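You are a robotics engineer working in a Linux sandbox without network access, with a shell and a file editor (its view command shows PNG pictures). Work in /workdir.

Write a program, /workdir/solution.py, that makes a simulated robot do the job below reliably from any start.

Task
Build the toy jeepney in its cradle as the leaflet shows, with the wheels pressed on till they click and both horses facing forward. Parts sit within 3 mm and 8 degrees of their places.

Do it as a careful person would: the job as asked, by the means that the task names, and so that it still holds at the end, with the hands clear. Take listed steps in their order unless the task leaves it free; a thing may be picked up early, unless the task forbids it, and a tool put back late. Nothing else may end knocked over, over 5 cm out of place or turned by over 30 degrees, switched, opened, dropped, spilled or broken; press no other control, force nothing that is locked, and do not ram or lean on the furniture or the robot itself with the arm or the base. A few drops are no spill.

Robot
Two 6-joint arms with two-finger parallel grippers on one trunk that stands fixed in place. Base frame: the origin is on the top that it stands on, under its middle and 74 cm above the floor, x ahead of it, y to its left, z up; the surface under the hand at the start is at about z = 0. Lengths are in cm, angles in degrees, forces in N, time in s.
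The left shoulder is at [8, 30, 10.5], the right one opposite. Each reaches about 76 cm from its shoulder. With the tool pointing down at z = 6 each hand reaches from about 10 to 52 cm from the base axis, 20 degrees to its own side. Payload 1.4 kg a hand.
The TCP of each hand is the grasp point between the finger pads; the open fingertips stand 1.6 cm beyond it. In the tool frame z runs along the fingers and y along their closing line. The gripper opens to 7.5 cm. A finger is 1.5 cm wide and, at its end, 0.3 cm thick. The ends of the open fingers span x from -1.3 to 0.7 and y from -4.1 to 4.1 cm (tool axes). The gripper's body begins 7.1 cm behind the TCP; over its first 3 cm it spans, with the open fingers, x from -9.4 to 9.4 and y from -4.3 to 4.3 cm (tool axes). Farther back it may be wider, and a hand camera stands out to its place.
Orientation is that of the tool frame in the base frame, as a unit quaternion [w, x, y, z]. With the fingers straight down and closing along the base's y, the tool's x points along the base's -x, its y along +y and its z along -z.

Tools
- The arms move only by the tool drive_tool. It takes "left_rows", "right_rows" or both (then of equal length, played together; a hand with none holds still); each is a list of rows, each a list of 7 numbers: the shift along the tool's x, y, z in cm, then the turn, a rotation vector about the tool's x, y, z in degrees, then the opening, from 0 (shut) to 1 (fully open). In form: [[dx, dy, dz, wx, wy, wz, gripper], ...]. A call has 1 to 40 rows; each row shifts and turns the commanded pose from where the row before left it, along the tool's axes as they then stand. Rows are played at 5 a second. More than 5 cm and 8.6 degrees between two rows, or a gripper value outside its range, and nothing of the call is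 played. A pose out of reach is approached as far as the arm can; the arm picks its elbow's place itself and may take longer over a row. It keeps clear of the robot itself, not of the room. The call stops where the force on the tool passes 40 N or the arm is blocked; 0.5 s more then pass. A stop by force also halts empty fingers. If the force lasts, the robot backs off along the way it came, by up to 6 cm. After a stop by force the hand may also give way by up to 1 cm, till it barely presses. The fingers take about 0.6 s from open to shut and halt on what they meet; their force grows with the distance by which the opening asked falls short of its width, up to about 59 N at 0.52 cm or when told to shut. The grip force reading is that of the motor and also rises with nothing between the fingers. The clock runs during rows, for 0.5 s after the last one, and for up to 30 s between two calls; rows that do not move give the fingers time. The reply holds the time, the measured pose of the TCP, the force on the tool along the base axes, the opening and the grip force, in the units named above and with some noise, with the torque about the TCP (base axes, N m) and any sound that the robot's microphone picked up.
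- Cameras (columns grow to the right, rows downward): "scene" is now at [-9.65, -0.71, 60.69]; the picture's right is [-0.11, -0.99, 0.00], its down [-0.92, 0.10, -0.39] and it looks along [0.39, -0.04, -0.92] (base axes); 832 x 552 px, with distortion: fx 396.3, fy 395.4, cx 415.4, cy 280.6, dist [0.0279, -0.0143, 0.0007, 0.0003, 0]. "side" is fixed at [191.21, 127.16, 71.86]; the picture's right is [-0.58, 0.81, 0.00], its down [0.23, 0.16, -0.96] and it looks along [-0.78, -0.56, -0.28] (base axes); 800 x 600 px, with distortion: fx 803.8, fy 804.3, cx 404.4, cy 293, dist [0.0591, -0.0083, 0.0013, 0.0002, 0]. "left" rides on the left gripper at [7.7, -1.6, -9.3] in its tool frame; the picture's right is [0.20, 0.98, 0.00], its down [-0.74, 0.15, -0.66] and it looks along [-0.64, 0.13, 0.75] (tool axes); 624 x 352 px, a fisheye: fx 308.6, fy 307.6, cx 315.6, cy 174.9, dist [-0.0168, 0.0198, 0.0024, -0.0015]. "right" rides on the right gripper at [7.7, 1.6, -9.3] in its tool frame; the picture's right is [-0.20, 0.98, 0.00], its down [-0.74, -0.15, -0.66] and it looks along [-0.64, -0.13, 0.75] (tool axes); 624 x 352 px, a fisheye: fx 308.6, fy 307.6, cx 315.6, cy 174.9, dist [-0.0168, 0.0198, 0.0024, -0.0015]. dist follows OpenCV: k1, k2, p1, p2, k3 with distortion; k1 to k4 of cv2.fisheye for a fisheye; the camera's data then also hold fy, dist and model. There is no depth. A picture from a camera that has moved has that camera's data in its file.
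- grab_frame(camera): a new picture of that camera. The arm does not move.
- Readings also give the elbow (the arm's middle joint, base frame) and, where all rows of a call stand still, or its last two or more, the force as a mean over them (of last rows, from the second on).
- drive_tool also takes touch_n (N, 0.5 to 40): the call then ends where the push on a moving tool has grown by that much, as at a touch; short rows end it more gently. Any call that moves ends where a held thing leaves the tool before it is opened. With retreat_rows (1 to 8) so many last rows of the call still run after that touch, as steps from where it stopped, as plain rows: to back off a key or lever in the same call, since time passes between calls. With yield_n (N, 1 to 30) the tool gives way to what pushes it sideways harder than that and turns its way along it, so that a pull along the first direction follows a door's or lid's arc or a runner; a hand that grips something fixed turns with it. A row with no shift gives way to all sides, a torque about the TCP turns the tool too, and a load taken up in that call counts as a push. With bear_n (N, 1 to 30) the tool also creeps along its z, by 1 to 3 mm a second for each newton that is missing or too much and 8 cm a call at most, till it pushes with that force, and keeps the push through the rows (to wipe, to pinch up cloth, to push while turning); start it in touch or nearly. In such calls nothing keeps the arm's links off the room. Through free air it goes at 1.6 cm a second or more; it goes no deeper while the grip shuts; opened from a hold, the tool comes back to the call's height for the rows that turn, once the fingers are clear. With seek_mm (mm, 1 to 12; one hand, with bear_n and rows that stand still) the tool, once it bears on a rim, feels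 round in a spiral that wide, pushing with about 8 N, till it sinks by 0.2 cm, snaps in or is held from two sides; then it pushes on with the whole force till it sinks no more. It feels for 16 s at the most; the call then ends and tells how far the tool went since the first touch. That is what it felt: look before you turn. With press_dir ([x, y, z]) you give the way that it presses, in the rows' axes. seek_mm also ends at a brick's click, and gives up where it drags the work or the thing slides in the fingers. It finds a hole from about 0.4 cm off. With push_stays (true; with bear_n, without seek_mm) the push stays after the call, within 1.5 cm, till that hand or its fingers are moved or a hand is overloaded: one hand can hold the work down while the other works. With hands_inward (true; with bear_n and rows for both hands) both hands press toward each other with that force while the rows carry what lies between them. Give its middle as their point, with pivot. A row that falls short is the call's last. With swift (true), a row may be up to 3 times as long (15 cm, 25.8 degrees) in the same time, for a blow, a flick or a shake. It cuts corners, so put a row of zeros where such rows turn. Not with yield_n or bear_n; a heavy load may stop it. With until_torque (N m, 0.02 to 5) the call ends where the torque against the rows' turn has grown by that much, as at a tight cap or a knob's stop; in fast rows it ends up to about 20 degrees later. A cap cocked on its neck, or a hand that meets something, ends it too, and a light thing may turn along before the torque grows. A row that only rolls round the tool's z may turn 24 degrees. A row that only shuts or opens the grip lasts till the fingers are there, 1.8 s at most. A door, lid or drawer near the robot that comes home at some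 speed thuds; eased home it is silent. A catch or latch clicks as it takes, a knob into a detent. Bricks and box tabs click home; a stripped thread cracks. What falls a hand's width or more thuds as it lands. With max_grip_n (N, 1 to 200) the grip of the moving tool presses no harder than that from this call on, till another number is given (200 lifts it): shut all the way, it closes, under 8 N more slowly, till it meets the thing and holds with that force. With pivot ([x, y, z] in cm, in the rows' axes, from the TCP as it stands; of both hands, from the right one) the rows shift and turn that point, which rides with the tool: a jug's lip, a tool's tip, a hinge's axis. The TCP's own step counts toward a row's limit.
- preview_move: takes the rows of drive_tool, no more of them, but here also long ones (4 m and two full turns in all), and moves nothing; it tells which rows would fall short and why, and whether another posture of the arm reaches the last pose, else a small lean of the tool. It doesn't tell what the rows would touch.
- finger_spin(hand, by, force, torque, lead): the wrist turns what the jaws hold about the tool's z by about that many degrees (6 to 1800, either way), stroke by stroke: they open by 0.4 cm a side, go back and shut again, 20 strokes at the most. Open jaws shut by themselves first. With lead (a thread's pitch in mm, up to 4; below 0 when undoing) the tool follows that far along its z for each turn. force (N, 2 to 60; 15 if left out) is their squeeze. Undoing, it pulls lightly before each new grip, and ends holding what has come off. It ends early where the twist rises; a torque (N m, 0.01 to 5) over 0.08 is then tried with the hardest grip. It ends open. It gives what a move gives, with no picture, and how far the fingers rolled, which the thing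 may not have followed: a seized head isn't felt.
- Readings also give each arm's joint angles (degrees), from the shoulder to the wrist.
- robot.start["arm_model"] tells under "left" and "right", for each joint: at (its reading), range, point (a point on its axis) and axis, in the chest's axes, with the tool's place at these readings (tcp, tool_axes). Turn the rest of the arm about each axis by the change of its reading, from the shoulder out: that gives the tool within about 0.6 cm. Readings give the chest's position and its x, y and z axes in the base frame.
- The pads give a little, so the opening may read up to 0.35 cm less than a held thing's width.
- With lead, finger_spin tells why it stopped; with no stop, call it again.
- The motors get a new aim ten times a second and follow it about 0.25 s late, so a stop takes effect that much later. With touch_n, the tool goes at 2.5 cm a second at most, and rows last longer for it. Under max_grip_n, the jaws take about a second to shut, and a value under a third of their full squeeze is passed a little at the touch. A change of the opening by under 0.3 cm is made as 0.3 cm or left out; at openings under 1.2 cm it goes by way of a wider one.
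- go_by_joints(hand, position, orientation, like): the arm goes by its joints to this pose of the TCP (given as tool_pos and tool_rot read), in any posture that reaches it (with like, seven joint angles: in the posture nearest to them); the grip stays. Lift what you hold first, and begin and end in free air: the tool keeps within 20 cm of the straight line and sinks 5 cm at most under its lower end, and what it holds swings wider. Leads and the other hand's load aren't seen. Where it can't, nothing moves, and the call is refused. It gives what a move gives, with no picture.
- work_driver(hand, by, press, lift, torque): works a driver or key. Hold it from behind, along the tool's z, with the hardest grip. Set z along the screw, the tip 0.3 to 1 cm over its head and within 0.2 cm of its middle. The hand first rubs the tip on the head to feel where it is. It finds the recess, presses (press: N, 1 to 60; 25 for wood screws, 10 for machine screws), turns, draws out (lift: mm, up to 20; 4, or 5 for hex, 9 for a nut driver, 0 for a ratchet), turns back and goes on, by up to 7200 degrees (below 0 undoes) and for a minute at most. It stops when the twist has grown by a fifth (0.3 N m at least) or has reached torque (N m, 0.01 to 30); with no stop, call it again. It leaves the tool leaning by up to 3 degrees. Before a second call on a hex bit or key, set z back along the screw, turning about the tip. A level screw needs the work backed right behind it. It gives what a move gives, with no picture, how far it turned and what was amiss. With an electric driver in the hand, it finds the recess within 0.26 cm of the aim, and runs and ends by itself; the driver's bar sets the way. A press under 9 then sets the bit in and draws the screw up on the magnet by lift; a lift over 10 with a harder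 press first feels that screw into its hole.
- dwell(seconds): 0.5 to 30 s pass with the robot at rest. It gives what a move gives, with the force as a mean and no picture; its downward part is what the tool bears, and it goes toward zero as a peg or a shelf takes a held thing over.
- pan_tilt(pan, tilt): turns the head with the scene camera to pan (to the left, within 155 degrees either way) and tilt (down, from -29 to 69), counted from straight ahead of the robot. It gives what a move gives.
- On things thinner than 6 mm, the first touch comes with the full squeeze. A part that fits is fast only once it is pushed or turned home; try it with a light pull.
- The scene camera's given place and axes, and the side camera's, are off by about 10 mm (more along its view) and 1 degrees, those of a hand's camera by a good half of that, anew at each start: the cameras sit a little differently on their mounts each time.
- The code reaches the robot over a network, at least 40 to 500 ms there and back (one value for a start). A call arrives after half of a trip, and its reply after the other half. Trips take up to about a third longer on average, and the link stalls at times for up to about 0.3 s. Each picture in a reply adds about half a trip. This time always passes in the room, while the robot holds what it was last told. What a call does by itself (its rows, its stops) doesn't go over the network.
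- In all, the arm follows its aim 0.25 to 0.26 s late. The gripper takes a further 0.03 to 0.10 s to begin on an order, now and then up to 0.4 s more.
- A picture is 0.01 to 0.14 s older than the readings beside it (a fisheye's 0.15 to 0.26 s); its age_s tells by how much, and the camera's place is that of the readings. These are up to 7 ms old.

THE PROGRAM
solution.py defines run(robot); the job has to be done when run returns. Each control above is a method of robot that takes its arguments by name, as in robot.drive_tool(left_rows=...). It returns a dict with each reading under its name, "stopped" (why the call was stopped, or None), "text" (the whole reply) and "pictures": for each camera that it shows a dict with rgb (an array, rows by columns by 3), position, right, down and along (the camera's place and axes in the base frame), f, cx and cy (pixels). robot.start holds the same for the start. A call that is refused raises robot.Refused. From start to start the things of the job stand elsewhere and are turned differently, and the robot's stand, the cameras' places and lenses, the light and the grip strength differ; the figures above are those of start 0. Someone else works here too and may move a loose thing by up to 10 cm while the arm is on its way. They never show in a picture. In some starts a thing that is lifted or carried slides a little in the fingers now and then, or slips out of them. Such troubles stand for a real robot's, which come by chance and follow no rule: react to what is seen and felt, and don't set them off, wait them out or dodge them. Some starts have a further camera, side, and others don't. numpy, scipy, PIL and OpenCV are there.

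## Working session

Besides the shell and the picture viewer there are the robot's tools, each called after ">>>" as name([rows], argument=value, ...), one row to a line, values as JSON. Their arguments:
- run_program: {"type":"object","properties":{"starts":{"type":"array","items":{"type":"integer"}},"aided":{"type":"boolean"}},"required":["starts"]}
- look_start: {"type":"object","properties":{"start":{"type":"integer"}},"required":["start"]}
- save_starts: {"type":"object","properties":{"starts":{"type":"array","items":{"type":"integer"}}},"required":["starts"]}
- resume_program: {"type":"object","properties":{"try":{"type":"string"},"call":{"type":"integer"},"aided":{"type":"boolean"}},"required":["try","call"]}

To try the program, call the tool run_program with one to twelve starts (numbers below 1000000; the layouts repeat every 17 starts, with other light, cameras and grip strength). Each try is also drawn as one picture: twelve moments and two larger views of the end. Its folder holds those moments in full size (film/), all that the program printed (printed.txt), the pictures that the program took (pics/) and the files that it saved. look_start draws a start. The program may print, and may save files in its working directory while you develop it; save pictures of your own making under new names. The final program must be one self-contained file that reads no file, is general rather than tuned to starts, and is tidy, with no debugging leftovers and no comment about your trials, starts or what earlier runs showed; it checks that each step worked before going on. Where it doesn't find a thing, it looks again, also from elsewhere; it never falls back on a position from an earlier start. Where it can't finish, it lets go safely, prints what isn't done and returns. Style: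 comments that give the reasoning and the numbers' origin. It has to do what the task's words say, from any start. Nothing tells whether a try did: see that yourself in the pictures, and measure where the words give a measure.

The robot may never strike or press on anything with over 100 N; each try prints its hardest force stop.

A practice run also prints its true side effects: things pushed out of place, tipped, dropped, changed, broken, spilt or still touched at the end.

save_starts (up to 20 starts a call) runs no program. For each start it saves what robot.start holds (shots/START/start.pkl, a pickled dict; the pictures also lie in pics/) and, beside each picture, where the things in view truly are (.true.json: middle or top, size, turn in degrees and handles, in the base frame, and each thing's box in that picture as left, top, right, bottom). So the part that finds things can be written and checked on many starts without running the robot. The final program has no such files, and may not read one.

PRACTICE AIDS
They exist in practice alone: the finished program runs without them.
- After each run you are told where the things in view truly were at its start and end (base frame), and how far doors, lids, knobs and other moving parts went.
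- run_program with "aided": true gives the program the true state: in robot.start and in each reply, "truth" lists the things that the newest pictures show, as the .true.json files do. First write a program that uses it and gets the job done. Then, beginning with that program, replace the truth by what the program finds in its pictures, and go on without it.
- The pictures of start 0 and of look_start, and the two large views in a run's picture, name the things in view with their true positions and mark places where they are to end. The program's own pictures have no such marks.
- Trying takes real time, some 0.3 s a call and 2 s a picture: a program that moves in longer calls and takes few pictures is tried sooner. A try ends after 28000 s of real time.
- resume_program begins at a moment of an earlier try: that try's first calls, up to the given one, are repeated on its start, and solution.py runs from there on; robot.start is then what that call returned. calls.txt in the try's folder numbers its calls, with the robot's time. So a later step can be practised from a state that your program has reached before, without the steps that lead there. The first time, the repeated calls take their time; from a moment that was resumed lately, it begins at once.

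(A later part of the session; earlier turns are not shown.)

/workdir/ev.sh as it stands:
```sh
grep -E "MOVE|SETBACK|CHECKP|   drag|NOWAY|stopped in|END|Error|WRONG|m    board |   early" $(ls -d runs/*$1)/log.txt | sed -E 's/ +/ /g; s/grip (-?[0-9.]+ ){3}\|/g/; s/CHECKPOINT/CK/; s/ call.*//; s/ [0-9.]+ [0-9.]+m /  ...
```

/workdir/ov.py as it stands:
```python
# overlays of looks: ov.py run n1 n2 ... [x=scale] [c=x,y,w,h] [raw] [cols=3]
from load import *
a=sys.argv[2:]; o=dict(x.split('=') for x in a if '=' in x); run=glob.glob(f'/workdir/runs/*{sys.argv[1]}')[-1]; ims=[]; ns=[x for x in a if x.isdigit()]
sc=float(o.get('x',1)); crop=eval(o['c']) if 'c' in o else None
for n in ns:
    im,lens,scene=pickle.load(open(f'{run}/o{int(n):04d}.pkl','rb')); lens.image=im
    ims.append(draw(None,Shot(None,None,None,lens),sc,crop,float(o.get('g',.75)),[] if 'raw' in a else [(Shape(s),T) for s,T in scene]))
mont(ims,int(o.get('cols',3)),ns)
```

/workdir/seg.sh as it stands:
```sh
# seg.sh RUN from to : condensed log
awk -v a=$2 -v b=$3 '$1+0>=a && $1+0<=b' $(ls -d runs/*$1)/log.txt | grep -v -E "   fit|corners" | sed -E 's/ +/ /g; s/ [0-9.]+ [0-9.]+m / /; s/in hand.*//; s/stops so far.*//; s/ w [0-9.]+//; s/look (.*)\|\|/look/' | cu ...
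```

```bash
cd /workdir && cat src/j_planner.py; bash seg.sh 022_start192 100 400 200 | grep -v " rows " | head -60
```

```text
# ----------------------------------------------------------------------------------------------
# Planning the next move of a part: straight to its seat, or by way of one or two stops, where
# it gets another grip or another hand. Costs are in about the risk of a tilt of 40 degrees.
# ----------------------------------------------------------------------------------------------
Move = collections.namedtuple("Move", "cost part hand grip width skew opening seat")

# Beyond the reach of a square grip, the fingers may close askew: the part then leans over and turns
# on the spot (degrees) into line with the pads. A slot lets it lean, but its board would turn too.
SKEWS = sorted((abs(lean) / 4 + abs(turn) / 8, lean, turn)
               for lean in (0, -8, 8, -16, 16) for turn in (0, -5, 5, -10, 10, -20, 20, -30, 30, -45, 45))
TURN_IN_SLOT, STOP_COST = 10, 5
SIGHT = np.array([-0.6, 0, 0.8])        # from the hand's camera to the pads, in the tool frame
# The cost of standing a part upright on the table, where it may tip over.
TOP_HEAVY = {"wheel": 4, "panel": 4, "windscreen": 4, "horse": 3}


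class Planner:
    def __init__(self, world, part, without=(), keep_off=(), failed=()):
        """`without` are things taken to be gone; stops are to be far from the places `keep_off`;
        grips and stops like those of the `failed` moves are dearer."""
        self.world, self.part, self.without, self.keep_off = world, part, [part, *without], keep_off
        self.grips, self.hands = Grips(part), list(world.hands.values())
        self.spaces = [Space(world, hand, OPEN, self.without, other_parked=True) for hand in self.hands]
        self.grips.keep_clear_of([thing for thing in world.things if thing.known and thing.holder is part])
        self.take, self.skew, self.opening = map(np.array, zip(*map(self.takes, self.spaces)))
        self.shunned, self.failed = np.zeros(self.take.shape), [move for move in failed if move.part is part]
        for move in self.failed:
            unlike = np.linalg.norm((self.grips.pose - move.grip) * (3, 3, 3, 1), axis=(1, 2))
            self.shunned[self.hands.index(move.hand)] += 3 * ramp(unlike, 3, 1)
        self.take = self.take + self.shunned * (not isinstance(part.holder, Hand))

    def costs(self, space, T, spare=SPARE_TO_TAKE, way_out=LIFT):
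        return pose_costs(space, T @ self.grips.pose, self.grips.width, self.grips.width + spare, way_out)

    def takes(self, space):
        """For each grip, the cost of taking the part where it is, and the skew and opening for that."""
        grips, part = self.grips, self.part
        cost, skews, openings = np.full(len(grips.cost), np.inf), grips.pose.copy(), grips.width.copy()
        if isinstance(part.holder, Hand):
            cost[0] = 0 if part.holder is space.hand else np.inf
            return cost, skews, openings
        X = part.pose @ grips.pose
        # In a slot, the part has to lean about its foot, or it would push the board along.
        lever = (X[:, 2] @ np.r_[PAD, 1] - part.pose[2, 3] - 0.4) * (part.holder is not None)
        for extra, lean, turn in SKEWS[:1] if part.kind == "wheel" else SKEWS:
            if part.holder is not None:
                extra += abs(turn) / 3 if abs(turn) <= TURN_IN_SLOT else np.inf
            # What costs much more than the best take can't win, not even if it spares a stop.
            i = np.flatnonzero((np.minimum(cost, cost.min() + STOP_COST + 3) > extra + grips.cost) & (X[:, 2, 2] < -0.3))
            if len(i):
                skew = skewed(X[i], lean, turn, lever[i])
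                spare = SPARE_TO_TAKE + np.hypot(lean, turn) / 14 + np.round(2 * lever[i] * np.sin(abs(lean) * DEG), 1)
                opening = np.minimum(grips.width[i] + spare, OPEN)
                new = extra + grips.cost[i] + pose_costs(space, X[i] @ skew, grips.width[i], opening, LIFT)
                for k in np.flatnonzero(new < cost[i]):
                    if not extra or straddles(part.shape, grips.pose[i[k]] @ skew[k], opening[k]):
                        cost[i[k]], skews[i[k]], openings[i[k]] = new[k], skew[k], opening[k]
        return cost, skews, openings

    def leaves(self, seat):
        """For each hand and grip, the cost of setting the part into the seat."""
        strays = [(thing.shape, thing.pose) for thing in self.world.things
                  if thing.known and thing.holder is None and thing not in self.without and thing.kind in FACES]
        swept = np.vstack([apply(shift(out * way_out_of(seat)) @ seat_pose(seat), self.part.shape.skin) for out in (0, 0.7, 1.4)])
        if gaps(swept, np.zeros(len(swept)), strays).min() < 0.6:
            return np.full(self.take.shape, np.inf)
        return self.grips.best_in_family(self.poor_view(seat) + np.array([
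            self.costs(space, seat_pose(seat), SPARE_TO_LEAVE, way_out_of(seat)) for space in self.spaces]))

    def poor_view(self, seat):
        """A camera that looks level can't tell how far the part is from a slot or a peg below it.
        That is worst for a bench, which has to meet two pegs at once."""
        sight = (seat_pose(seat) @ self.grips.pose)[:, 2, :3] @ SIGHT
        weight = 0 if seat.holder is None else {"wheel": 0, "bench": 10}.get(self.part.kind, 5)
        return weight * ramp(-sight, 0.5, 0.1)

    def best(self, total, seat):
        h, k = np.unravel_index(total.argmin(), total.shape)
        return Move(total[h, k], self.part, self.hands[h], self.grips.pose[k], self.grips.width[k],
                    self.skew[h, k], self.opening[h, k], seat)

    def next_move(self, seat):
        """Close to the arm's foot, the camera may find room only if the horse goes in at a slant.
        It then rights itself; it would stay leaning beyond 12 degrees."""
        if self.part.kind == "horse" and np.isinf(self.leaves(seat).min()):
            slants = [pose(rot([lean * DEG, 0, turn * DEG])) for lean in (-8, 8) for turn in (0, -4, 4)]
            seat = min((seat._replace(slant=slant) for slant in slants), key=lambda seat: self.leaves(seat).min())
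        leave = self.leaves(seat) + self.shunned
        direct = self.best(self.take + leave, seat)
        if direct.cost < STOP_COST + 2 or np.isinf(leave.min()):
            return direct
        return min(direct, self.to_stop(leave), key=lambda move: move.cost)

    def to_stop(self, leave=0):
        """The best move to a stop, if it costs `leave` to finish with each hand and grip."""
        move = self.best(self.take + np.inf, None)
        for crowded in (False, True):
            if np.isinf(move.cost) and np.isfinite(self.take.min()):
                move = self.to_one_of(self.slot_stops() + self.table_stops(crowded), leave)
        return move

    def to_one_of(self, stops, leave):
        """Stops on the table are first rated as if it were bare, and in full only once they seem best."""
        if not stops:
            return self.best(self.take + np.inf, None)
        stops, extra = [stop for stop, _ in stops], STOP_COST + np.array([cost for _, cost in stops], float)
        for move in self.failed:
            extra += [2 * (np.linalg.norm((seat_pose(stop) - seat_pose(move.seat))[:3, 3]) < 2) for stop in stops]
        bare = [Space(self.world, hand, OPEN, self.world.things, other_parked=True) for hand in self.hands]

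        def rate(stop, spaces):
            return [self.costs(space, seat_pose(stop)) for space in spaces]
        exact = np.array([stop.holder is not None for stop in stops])
        work = np.array([rate(stop, self.spaces if full else bare) for stop, full in zip(stops, exact)], np.float32)
        unseen = np.array([[self.poor_view(stop)] for stop in stops], np.float32)
        while True:
            down, up = self.grips.best_in_family(work + unseen), work + self.grips.cost
            last = extra + (up + leave).min((1, 2))
            by_way_of = down + last[:, None, None]
            onward = np.minimum(last, extra + (up + by_way_of.min(0)).min((1, 2)))
            total = self.take + down + onward[:, None, None]
            first = total.min((1, 2)).argmin()
            k = (up[first] + by_way_of).min((1, 2)).argmin() if exact[first] and onward[first] < last[first] else first
            if exact[k] or np.isinf(total[first].min()):
                return self.best(total[first], stops[first])
            work[k], exact[k] = rate(stops[k], self.spaces), True

    def wanted_free(self, place):
        return any(np.linalg.norm(place[:2] - spot[:2]) < 10 + self.part.shape.radius for spot in self.keep_off)

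    def slot_stops(self):
        """Empty slots in the boards, either way round. All are as wide, so a horse stands in any, and
        a panel that has fallen flat can be stood on end in a long one, to be taken by its faces."""
        kind, stops = self.part.kind, []
        for board in (thing for thing in self.world.things if thing.known and thing.kind.endswith("board")):
            others = [(thing.shape, thing.pose) for thing in self.world.things
                      if thing.known and thing not in (board, self.part)]
            for slot_kind, T, _ in board_slots(1 if board.kind == "left board" else -1):
                ways = [np.eye(4)] * (slot_kind == kind)
                if kind == "panel" and self.part.tumbled and slot_kind in ("windscreen", "panel"):
                    starts = [flat(0, 0, np.pi / 2)] if slot_kind == "windscreen" else [shift(x, 0, 0) for x in (-4, 4)]
                    ways += [start @ resting(kind, (0, turn, 0)) for start in starts for turn in (-90, 90)]
                if kind == "horse" and slot_kind in ("windscreen", "sign", "panel"):
                    ways = [flat(0, 0, np.pi / 2 * (slot_kind != "panel"))]
                place = apply(board.pose @ T, [(0, 0, 0.5)])
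                if gaps(place, np.zeros(1), others)[0] > 0.8 and not self.wanted_free(place[0]):
                    stops += [(Seat(board, T @ flat(0, 0, yaw) @ way, LIFT), 1) for way in ways for yaw in (0, np.pi)]
        return stops

    def stances(self):
        """The ways of leaving the part on the table, with their costs. One that has tumbled may have
        to be turned over by stages; and at a pinch it is let go of just as it hangs, from close above."""
        part = self.part
        turns = [((0, 0, 0), TOP_HEAVY.get(part.kind, 0))] + [((0, 90, 0), 3)] * (part.kind == "bench")
        if part.kind == "wheel" or part.tumbled:
            turns += [(turn, 1) for turn in TUMBLED.get(part.kind, ())]
        stances = [(resting(part.kind, turn), cost) for turn, cost in turns]
        if isinstance(part.holder, Hand):
            hanging = rotvec(rot([0, np.pi, 0]) @ part.local[:3, :3]) / DEG
            stances.append((shift(0.6 * UP) @ resting(part.kind, hanging), 15))
        return stances

    def table_stops(self, crowded):
        """Poses on bare table, in the best spots for each hand and for both together. On a crowded
        table more spots are tried, and with less room round them."""
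        world, bodies, kind = self.world, self.world.bodies(self.without), self.part.kind
        spots = np.array([(x, y, 1.0) for x in np.arange(-30, 70, 2) for y in np.arange(-50, 100, 2)])
        spots = spots[world.on_table(spots, 3) & (gaps(spots, np.zeros(len(spots)), bodies) > 2.5)]
        spots = spots[[not self.wanted_free(spot) for spot in spots]]
        elbow_room = cKDTree(np.vstack([apply(T, shape.skin) for shape, T in bodies])).query(spots)[0]
        # A hand works best 25 to 42 cm from its foot, and in front of the head's pole.
        awkward = np.array([np.maximum(np.abs(np.linalg.norm(spots - hand.links.foot, axis=1) - 33.5) - 8.5, 0)
                            for hand in self.hands]) + np.maximum(5 - spots[:, 0], 0)
        chosen = []
        for weights, count in (((0.5, 0), 5), ((0.5, 0.5), 16 if crowded else 3)):
            merit = np.minimum(elbow_room, 12) - weights @ awkward
            for _ in range(min(count, len(spots))):
                chosen.append(merit.argmax())
                merit[np.linalg.norm(spots - spots[chosen[-1]], axis=1) < 5] -= 3
        skin, yaws = self.part.shape.skin[::3], np.arange(0, 360, 24) * DEG

        def comes_down_freely(T):
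            swept = np.vstack([apply(T, skin) + up * UP for up in (0, 3.5)])
            return gaps(swept, np.zeros(len(swept)), bodies).min() > (1 if crowded else 2)
        poses = [(flat(*spots[k, :2], yaw) @ stance, cost) for k in set(chosen) for stance, cost in self.stances()
                 for yaw in (yaws[:1] if kind == "wheel" and abs(stance[2, 1]) > 0.99 else yaws)]
        return [(Seat(None, T, LIFT), cost) for T, cost in poses if comes_down_freely(T)]


# ----------------------------------------------------------------------------------------------
# A part beyond the reach of any grip is drawn nearer. With the hand rolled on its side and nearly
# level, the shut fingers reach 7 cm farther than a grip does. On a flat top they would only slide,
# as they rub no harder than the table: their sloping underside has to lie on a far edge.
# ----------------------------------------------------------------------------------------------
CELL, CELLS = 0.2, 45       # height maps: cm a cell, and cells to either side of the part's middle
GRID = np.stack(np.meshgrid(*[np.arange(-CELLS, CELLS + 1) * CELL] * 2, 0, indexing="ij"), -1)[:, :, 0]


def resting_heights(relief, R):
    """Over each cell: the height of the tool point at which the shut fingers, turned by R, touch
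    the part, and where (x, y) they touch it."""
    ring = np.concatenate([np.linspace(a, b, 25) for a, b in itertools.pairwise([(0, -1), (0, 1), (1, 1), (1, -1), (0, -1)])])
    points = np.vstack([np.c_[0.54 + (back - 0.54) * ring[:, 0], outer * ring[:, 1], np.full(len(ring), z)] @ R.T
                        for z in np.arange(1.6, -3, -0.08) for back, _, outer in [finger_section(z)]])
    points = points[np.argsort(points[:, 2])]
    cells, lowest = np.unique(np.rint(points[:, :2] / CELL).astype(int), axis=0, return_index=True)
    padded, n = np.pad(relief, CELLS), len(relief)
    touching = np.array([padded[i:i + n, j:j + n] - z for (i, j), z in zip(cells + CELLS, points[lowest, 2])], np.float32)
    return touching.max(0), GRID[..., :2] + cells[touching.argmax(0)] * CELL


def chance_of_holding(resting_at, contact, way):
    """For each cell, the chance that the part follows a pull along `way`. The fingers should rise
    squarely along the pull, also if they come down 0.4 cm off, should have no drop beside them, and
    should pull in line with the part's middle. The weights come from a friction model of the parts."""
    slope = np.stack(np.gradient(cv2.blur(resting_at, (3, 3)), CELL), -1)
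    rise = slope @ way
    square = rise / (np.linalg.norm(slope, axis=2) + 1e-6)
    merit = (1.3 * square + minimum_filter(square, 5).clip(0, 1) + 3 * minimum_filter(rise, 5).clip(0, 0.25)
             - 1.4 * np.minimum(resting_at - minimum_filter(resting_at, 5), 1)
             - 0.45 * np.abs(contact @ (way[1], -way[0])) - 0.3 * np.maximum(contact @ way, 0))
    return ((minimum_filter(rise, 3) > 0.12) & (minimum_filter(square, 3) > 0.4)) / (1 + np.exp(0.2 - merit))


def plan_drag(world, hand, part, tried):
    """How many cm nearer the part is likely to come, the tool's pose in the part's frame, and the
    shift to make. It shuns the spots (part's frame) that have been `tried`."""
    middle = apply(part.pose, part.shape.centre)
    frame = flat(*middle[:2], np.arctan2(*(middle - hand.links.foot)[1::-1]))     # x points away from the arm
    relief = heights([(part.shape, inv(frame) @ part.pose)], GRID.reshape(-1, 3)).reshape(GRID.shape[:2])
    skin, pulls = apply(part.pose, part.shape.skin), []
    for turn in np.arange(-60, 61, 15) * DEG:
        way = -np.array([np.cos(turn), np.sin(turn), 0])
        free = [gaps(skin + cm * frame[:3, :3] @ way, np.zeros(len(skin)), world.obstacles([part])).min() > 0.8
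                for cm in range(2, 10)]
        length = 1 + np.argmin([*free, False])
        pulls += [length * way] * int(length > 2)
    fresh = np.ones(relief.shape)
    for spot in tried:
        fresh *= 1 - 0.4 * ramp(np.linalg.norm((GRID - apply(inv(frame) @ part.pose, spot))[..., :2], axis=2), 2.5, 1)
    options = []
    for tilt, roll in itertools.product(range(50, 76, 5), (-105, -90, -75, -60, -30, 0, 30, 60, 75, 90, 105)):
        R = hand.links.forward([0, 0, np.pi / 2, (90 - tilt) * DEG, 0, roll * DEG])[0][0, :3, :3]
        resting_at, contact = resting_heights(relief, R)
        for pull in pulls:
            gain = -pull[0] * chance_of_holding(resting_at, contact, unit(pull[:2])) * fresh
            i, j = np.nonzero(gain > 0.5)
            X = np.tile(pose(R), (len(i), 1, 1))
            X[:, :3, 3] = np.c_[GRID[i, j, :2], resting_at[i, j]]
            room = hand.postures(shift(1.5 * UP) @ frame @ X)[1]
            gain = gain[i, j] * (1 - 0.25 * ramp(room, 8 * DEG, 0)) * (room > 2 * DEG)
            options += [(gain[k], frame @ X[k], frame[:3, :3] @ pull) for k in np.argsort(-gain)[:6:2] if gain[k]]
    space, balls = Space(world, hand, 0, [part], other_parked=True), hand_balls(0, 0)
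    for gain, X, pull in sorted(options, key=lambda option: -option[0]):
        q, room = hand.postures(np.array([shift(share * pull) @ X for share in np.linspace(0, 1, 6)]))
        lies_on_it = gaps(apply(shift(0.3 * UP) @ X, balls[:, :3]), balls[:, 3], [(part.shape, part.pose)]).min() < 0
        if room.min() > 1 * DEG and space.clearance(q).min() > 0.45 and not lies_on_it:
            return gain, inv(part.pose) @ X, pull
    return 0, None, None
 100 look true -5.8 -18.4 4.4 yaw 179 err -0.12 0.08 0.09
 102 look true 7.0 -7.2 3.7 yaw 189 err -0.04 -0.07 -0.00
 104 look true 7.0 -6.5 3.0 yaw 194 err 0.03 -0.03 -0.02
 105 hover -0.04 1.34 -0.02 | 0.2 -0.4 -0.1 
 106 peck -0.01 0.87 -0.19 | 0.6 0.2 0.0 aim 0.00 0.00 0.00 
 107 press 10 0.57 0.30 0.03 -0.12 -0.34 0.24 -0.00
 109 peck -0.01 0.66 0.06 | 0.2 0.5 0.0 aim 0.02 0.00 0.08 
 110 press 10 -0.23 0.88 0.05 -0.19 0.10 2.00 -0.39
 111 press 16 -0.68 1.35 -0.07 -0.15 -0.31 0.86 -0.98
 114 look hand 0.69/0.2/637, chassis 0.62/2.2/1045, wheel 1.00/1.5/196, wheel 0.95/1.2/146, right board 0.76/1.3/500, sign 0.94/0.5/122 
 114 drag 7.20 70.52 43.74 2.41 -8.56 2.78 0.00 0.60 -2.74 2.41 1.96 0.76 -0.19
 116 look true 1.7 33.7 1.1 yaw 135 err 0.10 -0.01 -0.10
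 118 look true 1.7 33.7 1.1 yaw 135 err 0.07 0.00 -0.11
 120 look true 1.7 33.7 1.1 yaw 135 err 0.10 -0.04 -0.11
 127 look hand 0.75/0.4/825, chassis 0.57/0.8/335, left board 0.77/1.6/441 
 127 MOVE bench left cost 5.2 grip -0.25 0.00 2.67 | 0.0 170.0 -0.0 skew 16 0 -3 to chassis
 129 look true -5.4 30.0 1.1 yaw 136 err 0.03 -0.02 -0.11
 131 look true -5.4 30.0 1.1 yaw 136 err 0.01 -0.01 -0.11
 133 gripped 1.51 of 1.5 off -0.04 0.06 -0.12 | 0.0 0.0 -0.1
 135 look true -5.2 30.3 2.7 yaw 136 err -0.06 -0.02 -0.10
 137 look true 5.4 -2.0 8.5 yaw 1 err -0.13 -0.03 0.17
 139 look true 5.9 -1.8 6.8 yaw 0 err -0.16 -0.07 0.16
 142 hover 0.08 -0.05 1.24 | -0.0 -0.1 -0.2 
 143 peck -0.06 -0.08 0.43 | 0.0 0.1 -0.2 aim 0.00 0.00 0.00 
 144 seated -0.00 -0.02 0.25 | 0.2 -0.2 0.2 
 145 seated 0.01 -0.06 0.22 | 0.2 -0.2 0.2 
 145 seated 0.01 -0.06 0.22 | 0.2 -0.2 0.2 
 147 look true 5.7 -1.9 5.9 yaw 0 err -0.01 -0.01 -0.04
 147 LEFT bench 0.02 0.03 0.02 | 0.3 0.3 0.2
 147 MOVE bench left cost 0.8 grip -0.25 0.00 2.67 | 0.0 170.0 0.0 skew 0 0 0 to chassis
 149 look true -33.0 23.6 1.1 yaw -119 err 0.11 0.11 -0.10
 151 look true -33.0 23.6 1.1 yaw -119 err 0.14 0.12 -0.09
 153 look true -33.0 23.6 1.1 yaw -119 err 0.14 0.12 -0.09
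 155 gripped 1.49 of 1.5 off 0.04 -0.06 -0.05 | 0.1 -0.3 0.6
 157 look true -32.8 23.8 2.3 yaw -120 err 0.09 0.17 -0.03
 159 look true 5.4 1.9 8.3 yaw 180 err -0.15 -0.04 0.20
 161 look true 5.7 2.1 7.0 yaw 180 err -0.11 -0.10 0.08
 162 hover 0.02 0.00 1.09 | -0.1 0.3 -0.1 
 163 peck -0.02 -0.03 0.22 | -0.2 0.4 0.3 aim 0.00 0.00 0.00 
 164 seated 0.01 -0.05 0.22 | 0.2 -0.2 0.1 
 164 seated 0.01 -0.05 0.22 | 0.2 -0.2 0.1 
 166 look true 5.7 1.9 5.9 yaw 180 err -0.01 0.03 -0.07
 166 LEFT bench 0.02 -0.01 -0.01 | 0.2 0.3 0.1
 166 MOVE windscreen left cost 0.8 grip 0.00 -0.40 5.81 | -116.4 116.4 20.5 skew 0 0 0 to chassis
 168 look true 6.2 11.4 3.9 yaw -3 err -0.06 -0.02 -0.06
 170 look true 6.2 11.4 3.9 yaw -3 err -0.06 -0.04 -0.06
 172 gripped 0.59 of 0.66 off 0.09 0.06 -0.04 | -0.1 -0.1 -0.1
 172 board 1.07 
 174 look true 6.3 11.5 5.4 yaw -3 err -0.16 -0.06 -0.06
 176 look true -4.4 -0.3 10.5 yaw -1 err -0.12 0.00 0.05
 178 look true -4.4 -0.1 9.2 yaw 0 err -0.07 -0.01 -0.01
 179 hover 0.02 -0.02 1.02 | 0.1 -0.0 0.0 
 180 peck -0.04 0.03 0.25 | 0.1 -0.0 0.0 aim 0.00 0.00 0.00 
 181 seated -0.03 0.04 0.09 | 0.1 -0.0 0.0 
 182 seated -0.03 0.04 0.04 | 0.0 0.1 0.2 
 182 seated -0.03 0.04 0.04 | 0.0 0.1 0.2 
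 184 look true -4.3 0.1 7.9 yaw 0 err -0.06 -0.06 -0.10
 184 LEFT windscreen 0.06 -0.04 -0.05 | -1.1 -0.5 -0.9
 184 drag 6.07 76.23 54.79 4.91 -5.74 -6.93 0.00 -0.42 1.66 4.91 -0.38 -2.30 1.35
 186 look true -6.0 56.6 2.0 yaw 187 err 5.02 -7.17 0.00
```

```bash
cd /workdir && awk '$1+0>=462 && $1+0<=530' runs/022_start200/log.txt | grep -v -E " rows |   fit|hover|peck|seated" | sed -E 's/ +/ /g; s/ [0-9.]+ [0-9.]+m / /' | cut -c1-300; python ov.py 022_start200 470 472 474 476 cols=2 >/dev/null 2>&1
```

```text
 462 look hand 0.76/0.3/816, chassis 0.59/0.7/216, sign 0.87/0.6/45, wheel! 0.19/0.6/24, bonnet 0.75/0.3/538, left board 0.84/1.8/92 || true -8.7 0.1 6.8 yaw 1 err -0.23 -0.11 -0.04
 462 LEFT bonnet -0.07 -0.01 -0.02 | 0.5 0.1 1.4
 462 corners -0.09 0.03 -0.12 -0.00 0.07 0.01 0.20 | 0.35 0.35 0.34 0.34 0.05 0.06 0.04 | -0.07 -0.03
 464 look hand 0.77/0.3/841, sign 0.89/0.4/184, roof 0.72/0.5/1031, right board 0.88/0.8/582 || true 3.3 0.0 11.9 yaw 0 err -0.04 0.10 -0.04
 464 LEFT roof -0.04 0.12 0.01 | 0.0 0.3 0.0
 466 look hand 0.79/0.3/850, chassis 0.55/1.5/469, wheel 0.74/1.4/212, sign 0.60/1.2/66, roof 0.70/1.5/1463, right board 0.80/0.7/127 || true 3.3 0.0 11.9 yaw 0 err -0.07 0.11 -0.06
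 466 LEFT roof -0.07 0.12 -0.02 | -0.1 0.2 0.2
 466 corners 0.03 0.00 -0.10 -0.13 -0.01 0.02 0.03 | 0.15 0.17 0.16 0.18 0.05 0.03 0.02 | -0.06 0.12
 468 look hand 0.80/0.3/849, panel! 0.32/0.4/88, chassis 0.50/0.9/70, roof 0.71/1.8/867, sign 0.74/1.1/121, right board 0.75/1.9/454 || true -3.7 0.1 12.9 yaw 179 err -0.08 0.05 -0.05
 468 LEFT sign 0.07 -0.04 0.08 | -0.2 0.2 -0.1
 468 corners 0.25 0.20 0.24 0.20 -0.03 0.02 -0.01 | 0.47 0.43 0.48 0.42 0.21 0.22 0.07 | 0.08 -0.04
 470 look hand 0.82/0.3/862, roof 0.80/0.7/332, sign 0.94/1.0/115, wheel 0.58/1.7/73, chassis 0.42/0.2/66, bonnet 0.76/0.5/579, horse! 0.34/1.1/52, right board 0.76/0.8/350 || true -10.7 1.6 10.0 yaw 0 err -0.06 -3.24 -0.11
 470 LEFT horse 0.00 0.02 0.00 | -0.0 -0.0 0.2
 472 look hand 0.81/0.3/853, roof 0.59/2.0/728, wheel 0.76/1.9/229, chassis 0.41/1.0/146, sign 0.91/1.2/108, windscreen 0.64/1.0/99, bonnet 0.71/1.3/422, horse! 0.20/1.3/62 || true -10.7 1.6 10.0 yaw 0 err -0.03 -3.25 -0.12
 472 LEFT horse 0.00 0.02 -0.00 | -0.0 -0.0 0.2
 474 look hand 0.79/0.3/854, chassis 0.41/1.5/281, windscreen! 0.25/1.6/150, wheel! 0.25/2.0/30, sign 0.92/3.1/76, bonnet 0.70/2.0/452, horse! 0.22/4.2/82 || true -10.7 1.6 10.0 yaw 0 err -0.03 -3.25 -0.14
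 474 LEFT horse 0.00 0.02 0.00 | -0.0 -0.0 0.2
 474 WRONG horse
 476 look hand 0.79/0.3/841, roof 0.70/0.9/491, wheel 0.77/1.6/188, chassis 0.46/0.6/169, sign 0.84/1.5/121, panel 0.39/0.7/74, windscreen 0.91/0.1/17, bonnet 0.74/1.0/568, right board 0.87/0.6/367 || true -8.7 0.1 6.8 yaw 1 err -0.26 -0.11 -0.04
 476 MOVE horse left cost 1.2 grip -1.15 0.00 3.47 | 0.0 170.0 0.0 skew 0 0 0 to bonnet
 478 look hand 0.73/0.4/595, chassis 0.67/0.8/165, sign 0.93/1.1/63, wheel 0.42/0.4/51, windscreen 0.56/0.5/43, bonnet 0.74/1.5/608, horse! 0.34/3.2/34, right board 0.87/1.5/586 || true -10.7 1.6 10.0 yaw 0 err -0.10 -3.68 -0.59
 480 look hand 0.76/0.4/607, chassis 0.72/1.6/169, roof! 0.33/1.2/148, wheel 0.52/1.1/58, sign 0.85/1.0/61, windscreen 0.48/0.0/27, wheel 1.01/0.4/32, bonnet 0.72/1.4/592, horse 0.41/3.4/38, right board 0.90/1.4/649 || true -10.7 1.6 10.0 yaw 0 err -0.22 -3.15 -1.27
 483 gripped 0.0 of 0.58 off 0.40 -0.14 -0.08 | 0.7 1.0 0.1
 485 look hand 0.79/0.4/599, chassis 0.61/1.3/212, wheel 0.73/1.3/49, sign 1.03/1.2/47, windscreen 0.48/0.1/32, wheel 1.08/0.7/30, bonnet 0.56/1.8/559, right board 0.88/3.0/649 || true -10.5 1.6 10.0 yaw 0 err -0.40 -3.17 -1.27
 485 SETBACK the fingers did not close on the horse
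 487 look hand 0.78/0.3/777, chassis 0.66/1.8/201, sign 0.89/0.8/91, windscreen 0.44/0.8/88, wheel 0.77/0.2/19, bonnet 0.61/2.8/691, left board 0.88/2.2/70 || true -8.6 0.0 6.8 yaw 0 err -0.30 0.00 -0.05
 487 horse 1 33.4 29.6 1.8 0.44 34.4 30.4 1.5 up -0.96 0.00 0.29 y 140
 487 horse 1 -1.6 19.1 1.8 0.37 -2.2 18.4 1.2 up -0.79 0.00 -0.62 y -70
 487 horse 1 50.0 31.2 1.8 0.42 50.1 31.0 1.8 up 0.00 0.00 1.00 y 50
 487 horse 1 -1.3 6.1 1.8 0.32 -1.4 5.8 1.8 up 0.00 0.00 1.00 y 120
 489 look horse! 0.15/1.0/58, hand 0.77/0.3/779, bonnet 0.61/2.3/460, chassis 0.60/0.7/253, wheel 0.43/0.6/54, wheel 0.91/1.3/50, left board 0.82/2.5/343 
 489 horse 1 34.4 30.4 1.5 0.37 34.4 30.8 1.5 up -0.96 0.00 0.29 y -70
 491 look hand 0.73/0.4/771, bonnet 0.63/2.4/527, chassis 0.57/1.5/397, wheel 0.56/2.3/239, windscreen 0.51/0.9/37, right board 0.93/2.1/359 
 491 horse 2 34.4 30.8 1.5 0.39 33.6 29.9 1.5 up -0.96 0.00 0.29 y 150
 493 look hand 0.74/0.3/794, bonnet 0.63/1.8/539, chassis 0.58/1.3/228, wheel 0.38/2.1/80, right board 0.84/1.6/474 
 493 horse 3 33.6 29.9 1.5 0.35 33.7 30.1 1.5 up -0.96 0.00 0.29 y 150
 495 look hand 0.72/0.4/817, bonnet 0.71/2.7/444, chassis 0.60/1.4/250, wheel 0.91/0.6/47, wheel 0.74/0.5/44 
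 495 horse 4 33.7 30.1 1.5 0.31 35.0 29.2 0.4 up 0.00 1.00 0.00 y 50
 497 look hand 0.78/0.2/851, roof 0.66/1.4/334, wheel 0.73/2.5/183, chassis 0.50/0.8/146, sign 0.88/1.9/127, windscreen 0.73/0.7/22, panel! 0.35/0.4/25, bonnet 0.62/1.6/601, right board 0.67/2.3/288 || true -8.6 0.0 6.8 yaw 0 err -0.29 0.01 -0.05
 497 horse 1 35.0 20.9 1.8 0.44 36.2 20.7 1.1 up -0.54 0.00 -0.84 y 60
 497 horse 1 106.0 41.4 1.8 0.15 107.4 41.5 1.1 up -0.54 0.00 -0.84 y 110
 497 horse 1 28.2 19.5 1.8 0.35 27.3 21.0 1.5 up -0.96 0.00 0.29 y 50
 497 horse 1 13.8 40.3 1.8 0.23 13.1 41.9 1.2 up -0.79 0.00 -0.62 y 10
 499 look horse! 0.21/1.5/67, horse! 0.21/1.5/67, hand 0.73/0.3/825, roof 0.66/1.6/935, bonnet 0.68/1.5/469, chassis 0.54/0.6/428, wheel 0.63/2.2/340, panel 0.43/2.6/277, bench! 0.34/0.5/70, sign 0.86/0.9/70, wheel 0.58/0.2/49, windscreen 0.77/1.4/37, right board 0.83/0.8/696 
 499 horse 1 36.2 20.7 1.1 0.37 35.3 21.2 1.2 up 0.97 0.00 0.24 y 70
 501 look hand 0.70/0.4/773, chassis 0.50/2.6/336, right board 0.78/2.8/514 
 501 horse 2 35.3 21.2 1.2 0.28 33.5 21.2 1.2 up -0.79 0.00 -0.62 y -120
 503 look hand 0.77/0.2/844, roof 0.77/2.1/1072, panel 0.47/0.9/128, sign 0.67/1.9/118, chassis 0.51/1.1/142, bonnet 0.64/1.5/398, right board 0.77/1.5/458 || true -8.6 0.0 6.8 yaw 0 err -0.29 0.02 -0.05
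 503 MOVE horse left cost 5.4 grip 0.45 0.00 3.07 | 0.0 170.0 0.0 skew 0 0 0 to bonnet
 505 look hand 0.75/0.4/611, roof 0.41/1.3/252, chassis 0.63/1.7/211, sign 0.95/1.2/48, windscreen 0.46/0.4/56, wheel 0.74/1.1/22, bonnet 0.65/2.2/579, horse! 0.15/1.2/40, right board 0.90/1.0/595 || true -10.5 1.6 10.0 yaw 0 err -0.19 -3.39 -0.15
 507 look hand 0.73/0.4/580, chassis 0.66/1.7/237, roof 0.37/1.0/145, sign 0.96/0.3/51, windscreen 0.43/0.4/42, wheel 0.78/1.0/42, bonnet 0.69/1.8/624, horse! 0.19/2.2/51, left board 0.70/3.6/633, right board 0.90/1.1/643 || true -10.5 1.6 10.0 yaw 0 err -0.19 -3.39 -0.15
 509 gripped 0.0 of 0.58 off -0.02 0.07 0.03 | 0.1 -0.3 0.1
 511 look hand 0.74/0.4/609, roof 0.40/0.8/252, chassis 0.59/0.9/212, windscreen 0.43/0.5/58, sign 1.02/0.8/47, wheel! 0.31/0.5/15, bonnet 0.69/2.3/589, horse! 0.33/3.7/55, right board 0.89/1.0/606 || true -10.5 1.6 10.0 yaw 0 err -0.19 -3.39 -0.15
 511 SETBACK the fingers did not close on the horse
 513 look hand 0.75/0.5/811, chassis 0.66/1.7/203, windscreen 0.47/0.8/76, sign 0.84/1.2/45, wheel! 0.32/0.3/27, bonnet 0.70/1.9/550, left board 0.92/2.1/136 || true -8.6 0.0 6.8 yaw 0 err -0.27 0.02 -0.05
 513 horse 1 47.6 22.5 1.8 0.40 48.9 21.5 1.2 up -0.79 0.00 -0.62 y 70
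 513 horse 1 -9.3 -21.6 1.8 0.37 -10.4 -22.9 1.5 up -0.96 0.00 0.29 y -170
 513 horse 1 33.8 30.1 1.8 0.44 33.7 30.0 1.5 up -0.96 0.00 0.29 y 140
 513 horse 1 -1.3 -11.0 1.8 0.25 -1.1 -10.0 1.2 up -0.79 0.00 -0.62 y 110
 513 horse 1 49.8 31.8 1.8 0.42 50.9 31.1 1.2 up -0.79 0.00 -0.62 y -140
 515 look horse! 0.21/3.0/56, horse! 0.16/1.1/50, hand 0.77/0.4/777, bonnet 0.73/1.9/504, chassis 0.60/0.6/272, wheel 0.50/0.5/62, wheel 0.93/1.5/45, left board 0.82/1.8/320 
 515 horse 1 33.7 30.0 1.5 0.37 32.4 28.8 1.5 up -0.96 0.00 0.29 y -60
 517 look hand 0.71/0.6/817, bonnet 0.57/1.1/549, chassis 0.66/0.9/139, roof 0.44/1.4/131, wheel 0.50/1.3/123, windscreen 0.56/1.1/56, right board 0.82/1.2/371 
 517 horse 2 32.4 28.8 1.5 0.34 33.5 30.0 1.5 up -0.96 0.00 0.29 y 150
 519 look hand 0.82/0.5/841, roof 0.88/0.6/101, chassis 0.68/1.2/59, wheel 0.70/1.3/35, bonnet 0.70/1.3/491, right board 0.77/0.5/279 || true -8.6 0.0 6.8 yaw 0 err -0.27 0.02 -0.05
 519 horse 1 20.1 57.5 1.8 0.24 21.4 57.5 1.5 up -0.96 0.00 0.29 y 90
 519 horse 1 28.3 35.3 1.8 0.72 28.1 37.0 1.2 up 0.97 0.00 0.24 y 10
 519 horse 1 46.0 35.5 1.8 0.35 47.6 36.3 0.4 up 0.00 1.00 0.00 y 140
 519 horse 1 24.9 22.3 1.8 0.26 24.5 22.4 1.2 up 0.97 0.00 0.24 y 50
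 521 look horse! 0.25/1.9/58, horse! 0.25/1.9/58, hand 0.90/0.6/773, right board 0.59/0.8/241 
 521 horse 1 28.1 37.0 1.2 0.65 28.4 36.2 1.8 up 0.00 0.00 1.00 y -170
 523 look hand 0.82/0.5/849, bonnet 0.72/1.3/308, chassis 0.54/1.3/211, wheel 0.85/0.7/37, left board 0.78/1.5/393 
 523 horse 2 28.4 36.2 1.8 0.59 28.2 37.3 1.2 up 0.97 0.00 0.24 y 10
 525 look hand 0.83/0.6/796, chassis 0.46/1.8/327, wheel 0.51/3.0/223, right board 0.96/1.4/243 
 525 horse 3 28.2 37.3 1.2 0.55 28.2 37.3 1.2 up 0.97 0.00 0.24 y 10
 527 look hand 0.82/0.6/798, chassis 0.47/1.4/303, wheel 0.51/3.2/235, right board 0.96/1.8/241 
 527 horse 4 28.2 37.3 1.2 0.52 28.2 37.3 1.2 up 0.97 0.00 0.24 y 10
 527 MOVE horse left cost 15.6 grip 0.61 0.00 2.58 | 169.1 0.0 -61.6 skew 0 0 0 to table
 529 look hand 0.96/0.3/679, horse 0.59/0.7/79, left board 0.81/1.0/505 || true -22.2 1.3 1.2 yaw -36 err -0.06 0.18 -0.02
```

View /workdir/v/m.jpg

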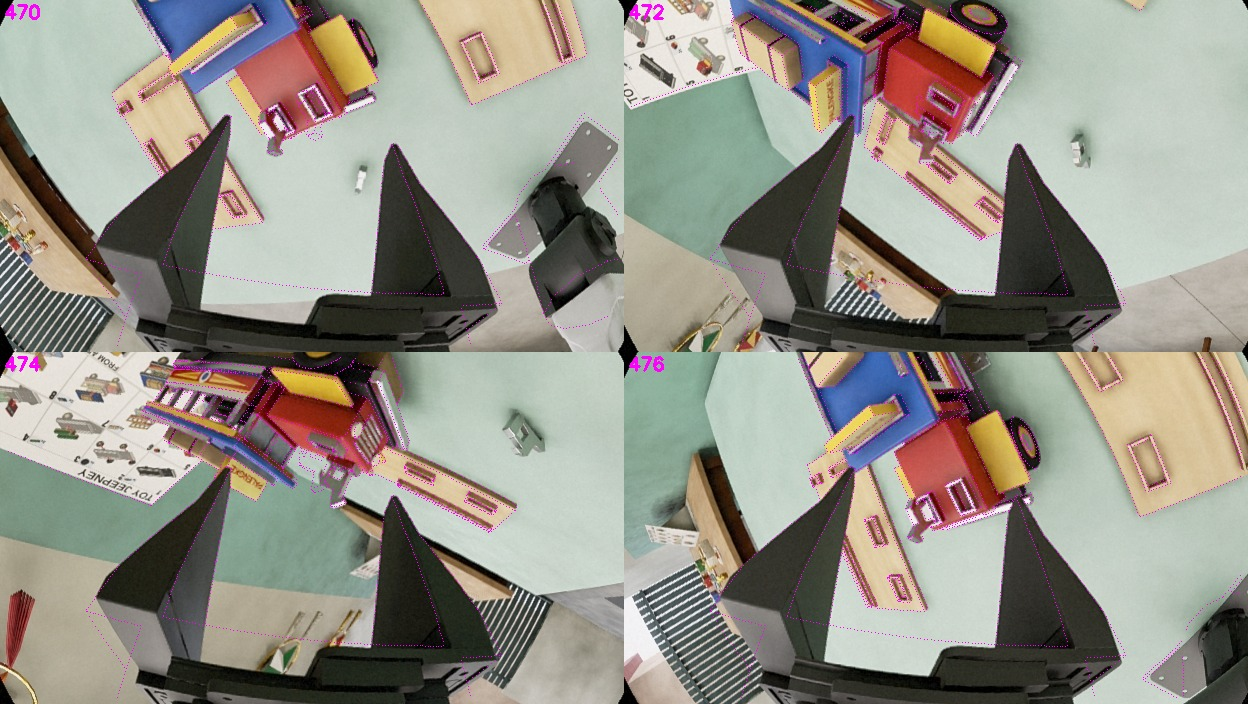

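```bash
cd /workdir && awk '$1+0>=184' runs/022_start192/log.txt | grep -v -E " rows |hover|peck|seated" | sed -E 's/ +/ /g; s/ [0-9.]+ [0-9.]+m / /' | cut -c1-220 | head -70; cat runs/022_start192/printed.txt | tail -8
```

```text
 184 look hand 0.77/0.5/719, chassis 0.61/1.3/630, bench 0.43/1.0/571, bench 0.73/0.5/519, wheel 0.65/0.6/127, wheel 1.02/0.8/83, wheel 0.92/0.7/30, windscreen 0.51/0.9/204, left board 0.51/1.1/356 || true -4.3 0.1 7.9 y
 184 LEFT windscreen 0.06 -0.04 -0.05 | -1.1 -0.5 -0.9
 184 corners 0.01 -0.30 0.02 -0.28 -0.15 -0.08 -0.13 | 0.28 0.29 0.28 0.29 0.08 0.06 0.04 | 0.03 0.01
 184 drag 6.07 76.23 54.79 4.91 -5.74 -6.93 0.00 -0.42 1.66 4.91 -0.38 -2.30 1.35
 186 look hand 0.63/0.3/629, bonnet! 0.01/0.2/572 || true -6.0 56.6 2.0 yaw 187 err 5.02 -7.17 0.00
 186 SETBACK the bonnet is not where it was
 188 look hand 0.75/0.4/873, left board 0.39/0.5/128 
 188 fit bonnet 79 65 141 0.51/4.8
 190 look bonnet 0.49/0.2/345, hand 0.64/0.8/875, bonnet 0.56/2.8/418 || true -6.0 56.6 2.0 yaw 187 err 0.28 0.18 -0.01
 190 fit bonnet 79 65 142 0.55/6.1
 190 drag 1.09 73.22 65.38 3.88 -0.68 -8.97 0.00 4.58 3.02 3.89 1.85 -0.19 -0.51
 192 look bonnet 0.58/0.6/425, bonnet 0.53/1.0/351, hand 0.50/0.4/641, bonnet 0.52/2.4/542 || true -6.0 56.6 2.0 yaw 187 err 0.35 0.17 -0.01
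 194 look bonnet 0.51/2.5/643 || true -6.0 56.6 2.0 yaw 187 err 0.38 0.16 -0.01
 196 look bonnet 0.50/4.0/671 || true -6.0 56.6 2.0 yaw 187 err 0.36 0.23 -0.01
 203 look hand 0.66/0.7/873, left board 0.87/0.7/119 
 203 fit bonnet 79 65 154 0.57/5.9
 205 look bonnet 0.58/0.7/330, hand 0.76/0.4/867, bonnet 0.62/1.4/449 || true -5.6 56.6 2.0 yaw 198 err 0.32 0.20 -0.00
 205 fit bonnet 79 65 153 0.61/7.7
 205 SETBACK there is no way to bring the bonnet to its place
 207 look bonnet 0.61/0.3/452, bonnet 0.56/1.0/339, hand 0.76/0.4/868 
 207 fit bonnet 79 64 153 0.59/7.2
 209 look bonnet 0.57/0.8/451, hand 0.64/0.7/868, bonnet 0.61/1.4/419 || true -5.6 56.6 2.0 yaw 198 err 0.29 0.15 -0.00
 209 fit bonnet 79 65 154 0.61/7.2
 209 SETBACK there is no way to bring the bonnet to its place
 211 look bonnet 0.60/0.2/418, bonnet 0.57/1.1/454, hand 0.63/0.7/868 
 211 fit bonnet 79 65 153 0.59/6.7
 213 look bonnet 0.58/0.3/412, hand 0.76/0.3/873, bonnet 0.58/0.6/457 || true -5.6 56.6 2.0 yaw 198 err 0.29 0.21 0.00
 213 fit bonnet 79 65 153 0.61/7.7
 213 SETBACK there is no way to bring the bonnet to its place
The bench is in place.
The bench is in place.
The windscreen is in place.
Setback with the bonnet: the bonnet is not where it was.
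Setback with the bonnet: there is no way to bring the bonnet to its place.
Setback with the bonnet: there is no way to bring the bonnet to its place.
Setback with the bonnet: there is no way to bring the bonnet to its place.
Stopped, as there is no way to bring the bonnet to its place. Not in place: bonnet, panel, panel, roof, sign, horse, horse.
```

```bash
cd /workdir && bash seg.sh 022_start200 405 462 170 | grep -v "corners"; python ov.py 022_start200 $(awk '$1+0>=425 && $1+0<=462 && /look/{print $1}' runs/022_start200/log.txt | tail -8) cols=2 >/dev/null 2>&1
```

```text
 405 l rows 2 lag -0.18 0.15 0.12 | 0.2 -0.1 -0.2 F 1 0 2 
 405 hover -0.09 0.07 1.05 | 0.1 -0.0 0.3 
 406 l rows 8 lag -0.02 0.07 0.13 | 0.2 -0.3 -0.2 F -1 1 1 
 406 peck 0.01 0.10 0.29 | 0.0 0.2 -0.0 aim -0.05 0.02 0.00 
 407 l rows 3 lag -0.08 0.02 0.08 | 0.1 -0.0 -0.3 F 2 1 1 
 407 seated -0.02 0.06 0.01 | 0.1 -0.3 -0.1 
 407 seated -0.02 0.06 0.01 | 0.1 -0.3 -0.1 
 408 l rows 8 lag -0.22 0.09 0.02 | 0.3 -0.1 -0.2 F 1 -2 -3 
 409 look true -3.7 0.1 12.9 yaw 179 err -0.14 -0.08 -0.12
 409 LEFT sign -0.01 -0.02 -0.08 | -0.0 0.6 -0.1
 410 l rows 14 lag 0.08 0.21 0.03 | 0.4 0.2 0.0 F -1 1 1 
 411 look true 3.3 0.0 11.9 yaw 0 err 0.02 0.04 -0.03
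 411 LEFT roof 0.01 0.06 0.02 | 0.1 0.5 -0.2
 412 l rows 19 lag -0.19 -0.19 0.09 | 0.2 -0.1 -0.5 F 3 -1 2 
 413 look true 3.3 0.0 11.9 yaw 0 err -0.06 0.07 -0.03
 413 LEFT roof -0.06 0.09 0.01 | 0.0 0.3 0.1
 414 l rows 9 lag 0.04 -0.12 0.09 | -0.5 0.2 -0.7 F -0 0 1 
 415 look true -3.7 0.1 12.9 yaw 179 err -0.15 0.08 -0.13
 415 LEFT sign -0.10 0.02 0.02 | 0.5 3.4 0.0
 415 MOVE horse left cost 0.4 grip -0.30 0.00 2.82 | 0.0 170.0 0.0 skew 0 0 0 to bonnet
 416 l rows 31 lag 0.06 0.25 0.15 | 0.2 -0.5 -0.0 F -1 0 0 
 417 look true 4.7 -21.2 2.6 yaw -85 err 0.12 0.11 -0.06
 418 l rows 4 lag -0.00 0.15 -0.00 | 0.1 -0.3 -0.2 F -1 1 2 
 419 look true 4.7 -21.2 2.6 yaw -85 err 0.11 0.09 -0.06
 420 l rows 5 lag -0.08 0.13 0.08 | -0.0 -0.4 -0.4 F -0 2 2 
 421 l rows 2 lag -0.05 0.19 0.02 | -0.1 -0.4 -0.5 F -0 1 1 
 421 gripped 0.51 of 0.58 off -0.00 -0.05 -0.02 | 0.2 0.1 0.3
 422 l rows 5 lag -0.02 0.09 -0.21 | -0.1 -0.4 -0.6 F -0 -0 -2 
 423 look true 4.7 -21.3 3.8 yaw -86 err 0.10 0.10 0.02
 424 l rows 16 lag -0.13 0.19 0.13 | 0.2 0.4 -0.3 F -0 0 1 
 425 look true -10.9 -1.8 12.5 yaw -1 err -0.16 0.00 0.14
 426 l rows 4 lag -0.08 0.11 0.10 | 0.1 0.4 -0.5 F 0 1 1 
 427 look true -10.7 -1.4 10.8 yaw -1 err -0.09 0.01 0.13
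 428 l rows 2 lag -0.09 0.05 0.01 | -0.0 0.4 -0.4 F -3 1 -2 
 429 l rows 2 lag 0.03 -0.05 -0.00 | 0.2 0.3 -0.6 F -3 1 -2 
 430 l rows 2 lag -0.02 -0.05 -0.03 | 0.1 0.1 -0.5 F 5 -1 1 
 430 hover -0.05 -0.02 1.01 | -0.1 0.2 0.1 
 431 l rows 7 lag -0.08 0.04 0.10 | -0.0 -0.3 -0.4 F 3 -0 1 
 431 peck -0.08 -0.10 0.39 | -0.2 0.3 0.0 aim 0.00 0.00 0.00 
 432 l rows 3 lag -0.11 0.16 0.24 | -0.0 -0.3 -0.4 F 4 -1 8 
 432 seated -0.04 -0.12 0.22 | -0.0 0.0 0.0 
 433 l rows 2 lag -0.22 0.21 0.40 | 0.1 -0.1 -0.3 F 2 -1 10 
 433 seated -0.12 -0.05 0.22 | 0.2 -0.2 0.2 
 434 l rows 2 lag -0.32 0.27 0.30 | 0.2 -0.1 -0.2 F -3 0 7 
 435 l rows 2 lag -0.39 0.33 0.23 | 0.3 -0.3 -0.1 F -4 2 2 
 435 seated -0.06 -0.06 0.25 | 0.0 0.2 0.0 
 436 l rows 8 lag -0.03 0.11 -0.04 | 0.6 0.1 0.1 F -1 -1 -2 
 437 look true -10.7 -1.6 10.0 yaw -1 err -0.11 -0.00 -0.12
 437 LEFT horse 0.00 0.00 0.00 | 0.0 0.0 0.0
 438 l rows 15 lag -0.18 -0.20 -0.00 | 0.0 -0.3 -0.6 F 2 2 3 
 439 look true -10.7 -1.6 10.0 yaw -1 err -0.11 -0.03 -0.01
 439 LEFT horse 0.00 0.02 0.11 | 0.8 -0.2 0.2
 439 MOVE horse left cost 3.1 grip -0.59 0.00 2.68 | 0.0 150.0 0.0 skew 0 0 0 to bonnet
 440 l rows 12 lag -0.14 0.10 0.19 | -0.4 0.0 -0.3 F 0 0 2 
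 441 look true -1.2 25.4 2.6 yaw 84 err -0.37 0.23 -0.02
 442 l rows 2 lag -0.20 0.06 0.20 | -0.1 0.2 -0.1 F -9 -1 -2 
 443 l rows 4 lag -0.09 -0.08 0.26 | 0.4 0.3 -0.0 F -7 -0 -1 
 444 look true -1.2 25.4 2.6 yaw 84 err -0.36 0.24 -0.02
 445 l rows 5 lag -0.04 0.06 0.24 | -0.0 0.2 -0.2 F -8 -1 -1 
 446 l rows 2 lag 0.10 0.19 0.19 | -0.1 0.5 -0.1 F -8 -0 -1 
 446 gripped 0.51 of 0.58 off -0.21 -0.25 0.08 | 0.5 -0.2 0.1
 447 l rows 4 lag 0.14 0.22 0.16 | -0.1 0.5 -0.1 F -5 -0 -2 
 448 look true -0.9 25.4 4.1 yaw 83 err -0.37 0.29 -0.01
 449 l rows 16 lag 0.02 0.05 -0.03 | 0.1 -0.0 0.1 F 2 0 1 
 450 look true -10.9 1.7 12.7 yaw 0 err 0.03 -0.04 -0.01
 451 l rows 4 lag -0.08 0.15 0.20 | 0.2 -0.3 -0.0 F -0 0 1 
 452 look true -11.1 1.5 11.2 yaw 0 err 0.07 -0.05 -0.06
 453 l rows 2 lag -0.19 0.12 0.13 | -0.0 -0.1 -0.3 F -1 -1 2 
 454 l rows 2 lag -0.08 0.16 0.05 | -0.1 0.0 -0.7 F -4 0 -2 
 455 l rows 2 lag -0.02 0.11 -0.01 | -0.2 0.2 -0.7 F 1 0 0 
 455 hover 0.09 0.04 1.03 | -0.1 -0.2 -0.0 
 456 l rows 7 lag 0.11 0.15 0.17 | -0.1 0.7 -0.7 F 1 0 2 
 456 peck 0.06 -0.03 0.49 | 0.1 -0.5 0.0 aim 0.00 0.00 0.00 
 457 l rows 3 lag 0.11 0.19 0.06 | -0.0 0.5 -0.5 F -1 -0 2 
 457 seated 0.05 -0.04 0.07 | -0.1 0.2 0.2 
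 458 l rows 2 lag 0.10 0.15 -0.04 | 0.1 0.6 -0.3 F 2 -1 0 heard: thud
 458 seated 0.04 0.04 0.08 | -0.0 -0.0 0.3 
 459 l rows 8 lag -0.11 -0.08 -0.04 | 0.4 -0.0 -0.2 F 0 -1 -2 
 460 look true -10.7 1.6 10.0 yaw 0 err -0.04 -0.02 -0.01
 460 LEFT horse 0.03 0.03 0.10 | 0.1 -0.7 0.5
 461 l rows 12 lag 0.23 0.08 -0.03 | 0.2 0.3 -0.1 F 3 -0 3 
 462 look true -8.7 0.1 6.8 yaw 1 err -0.23 -0.11 -0.04
 462 LEFT bonnet -0.07 -0.01 -0.02 | 0.5 0.1 1.4
```

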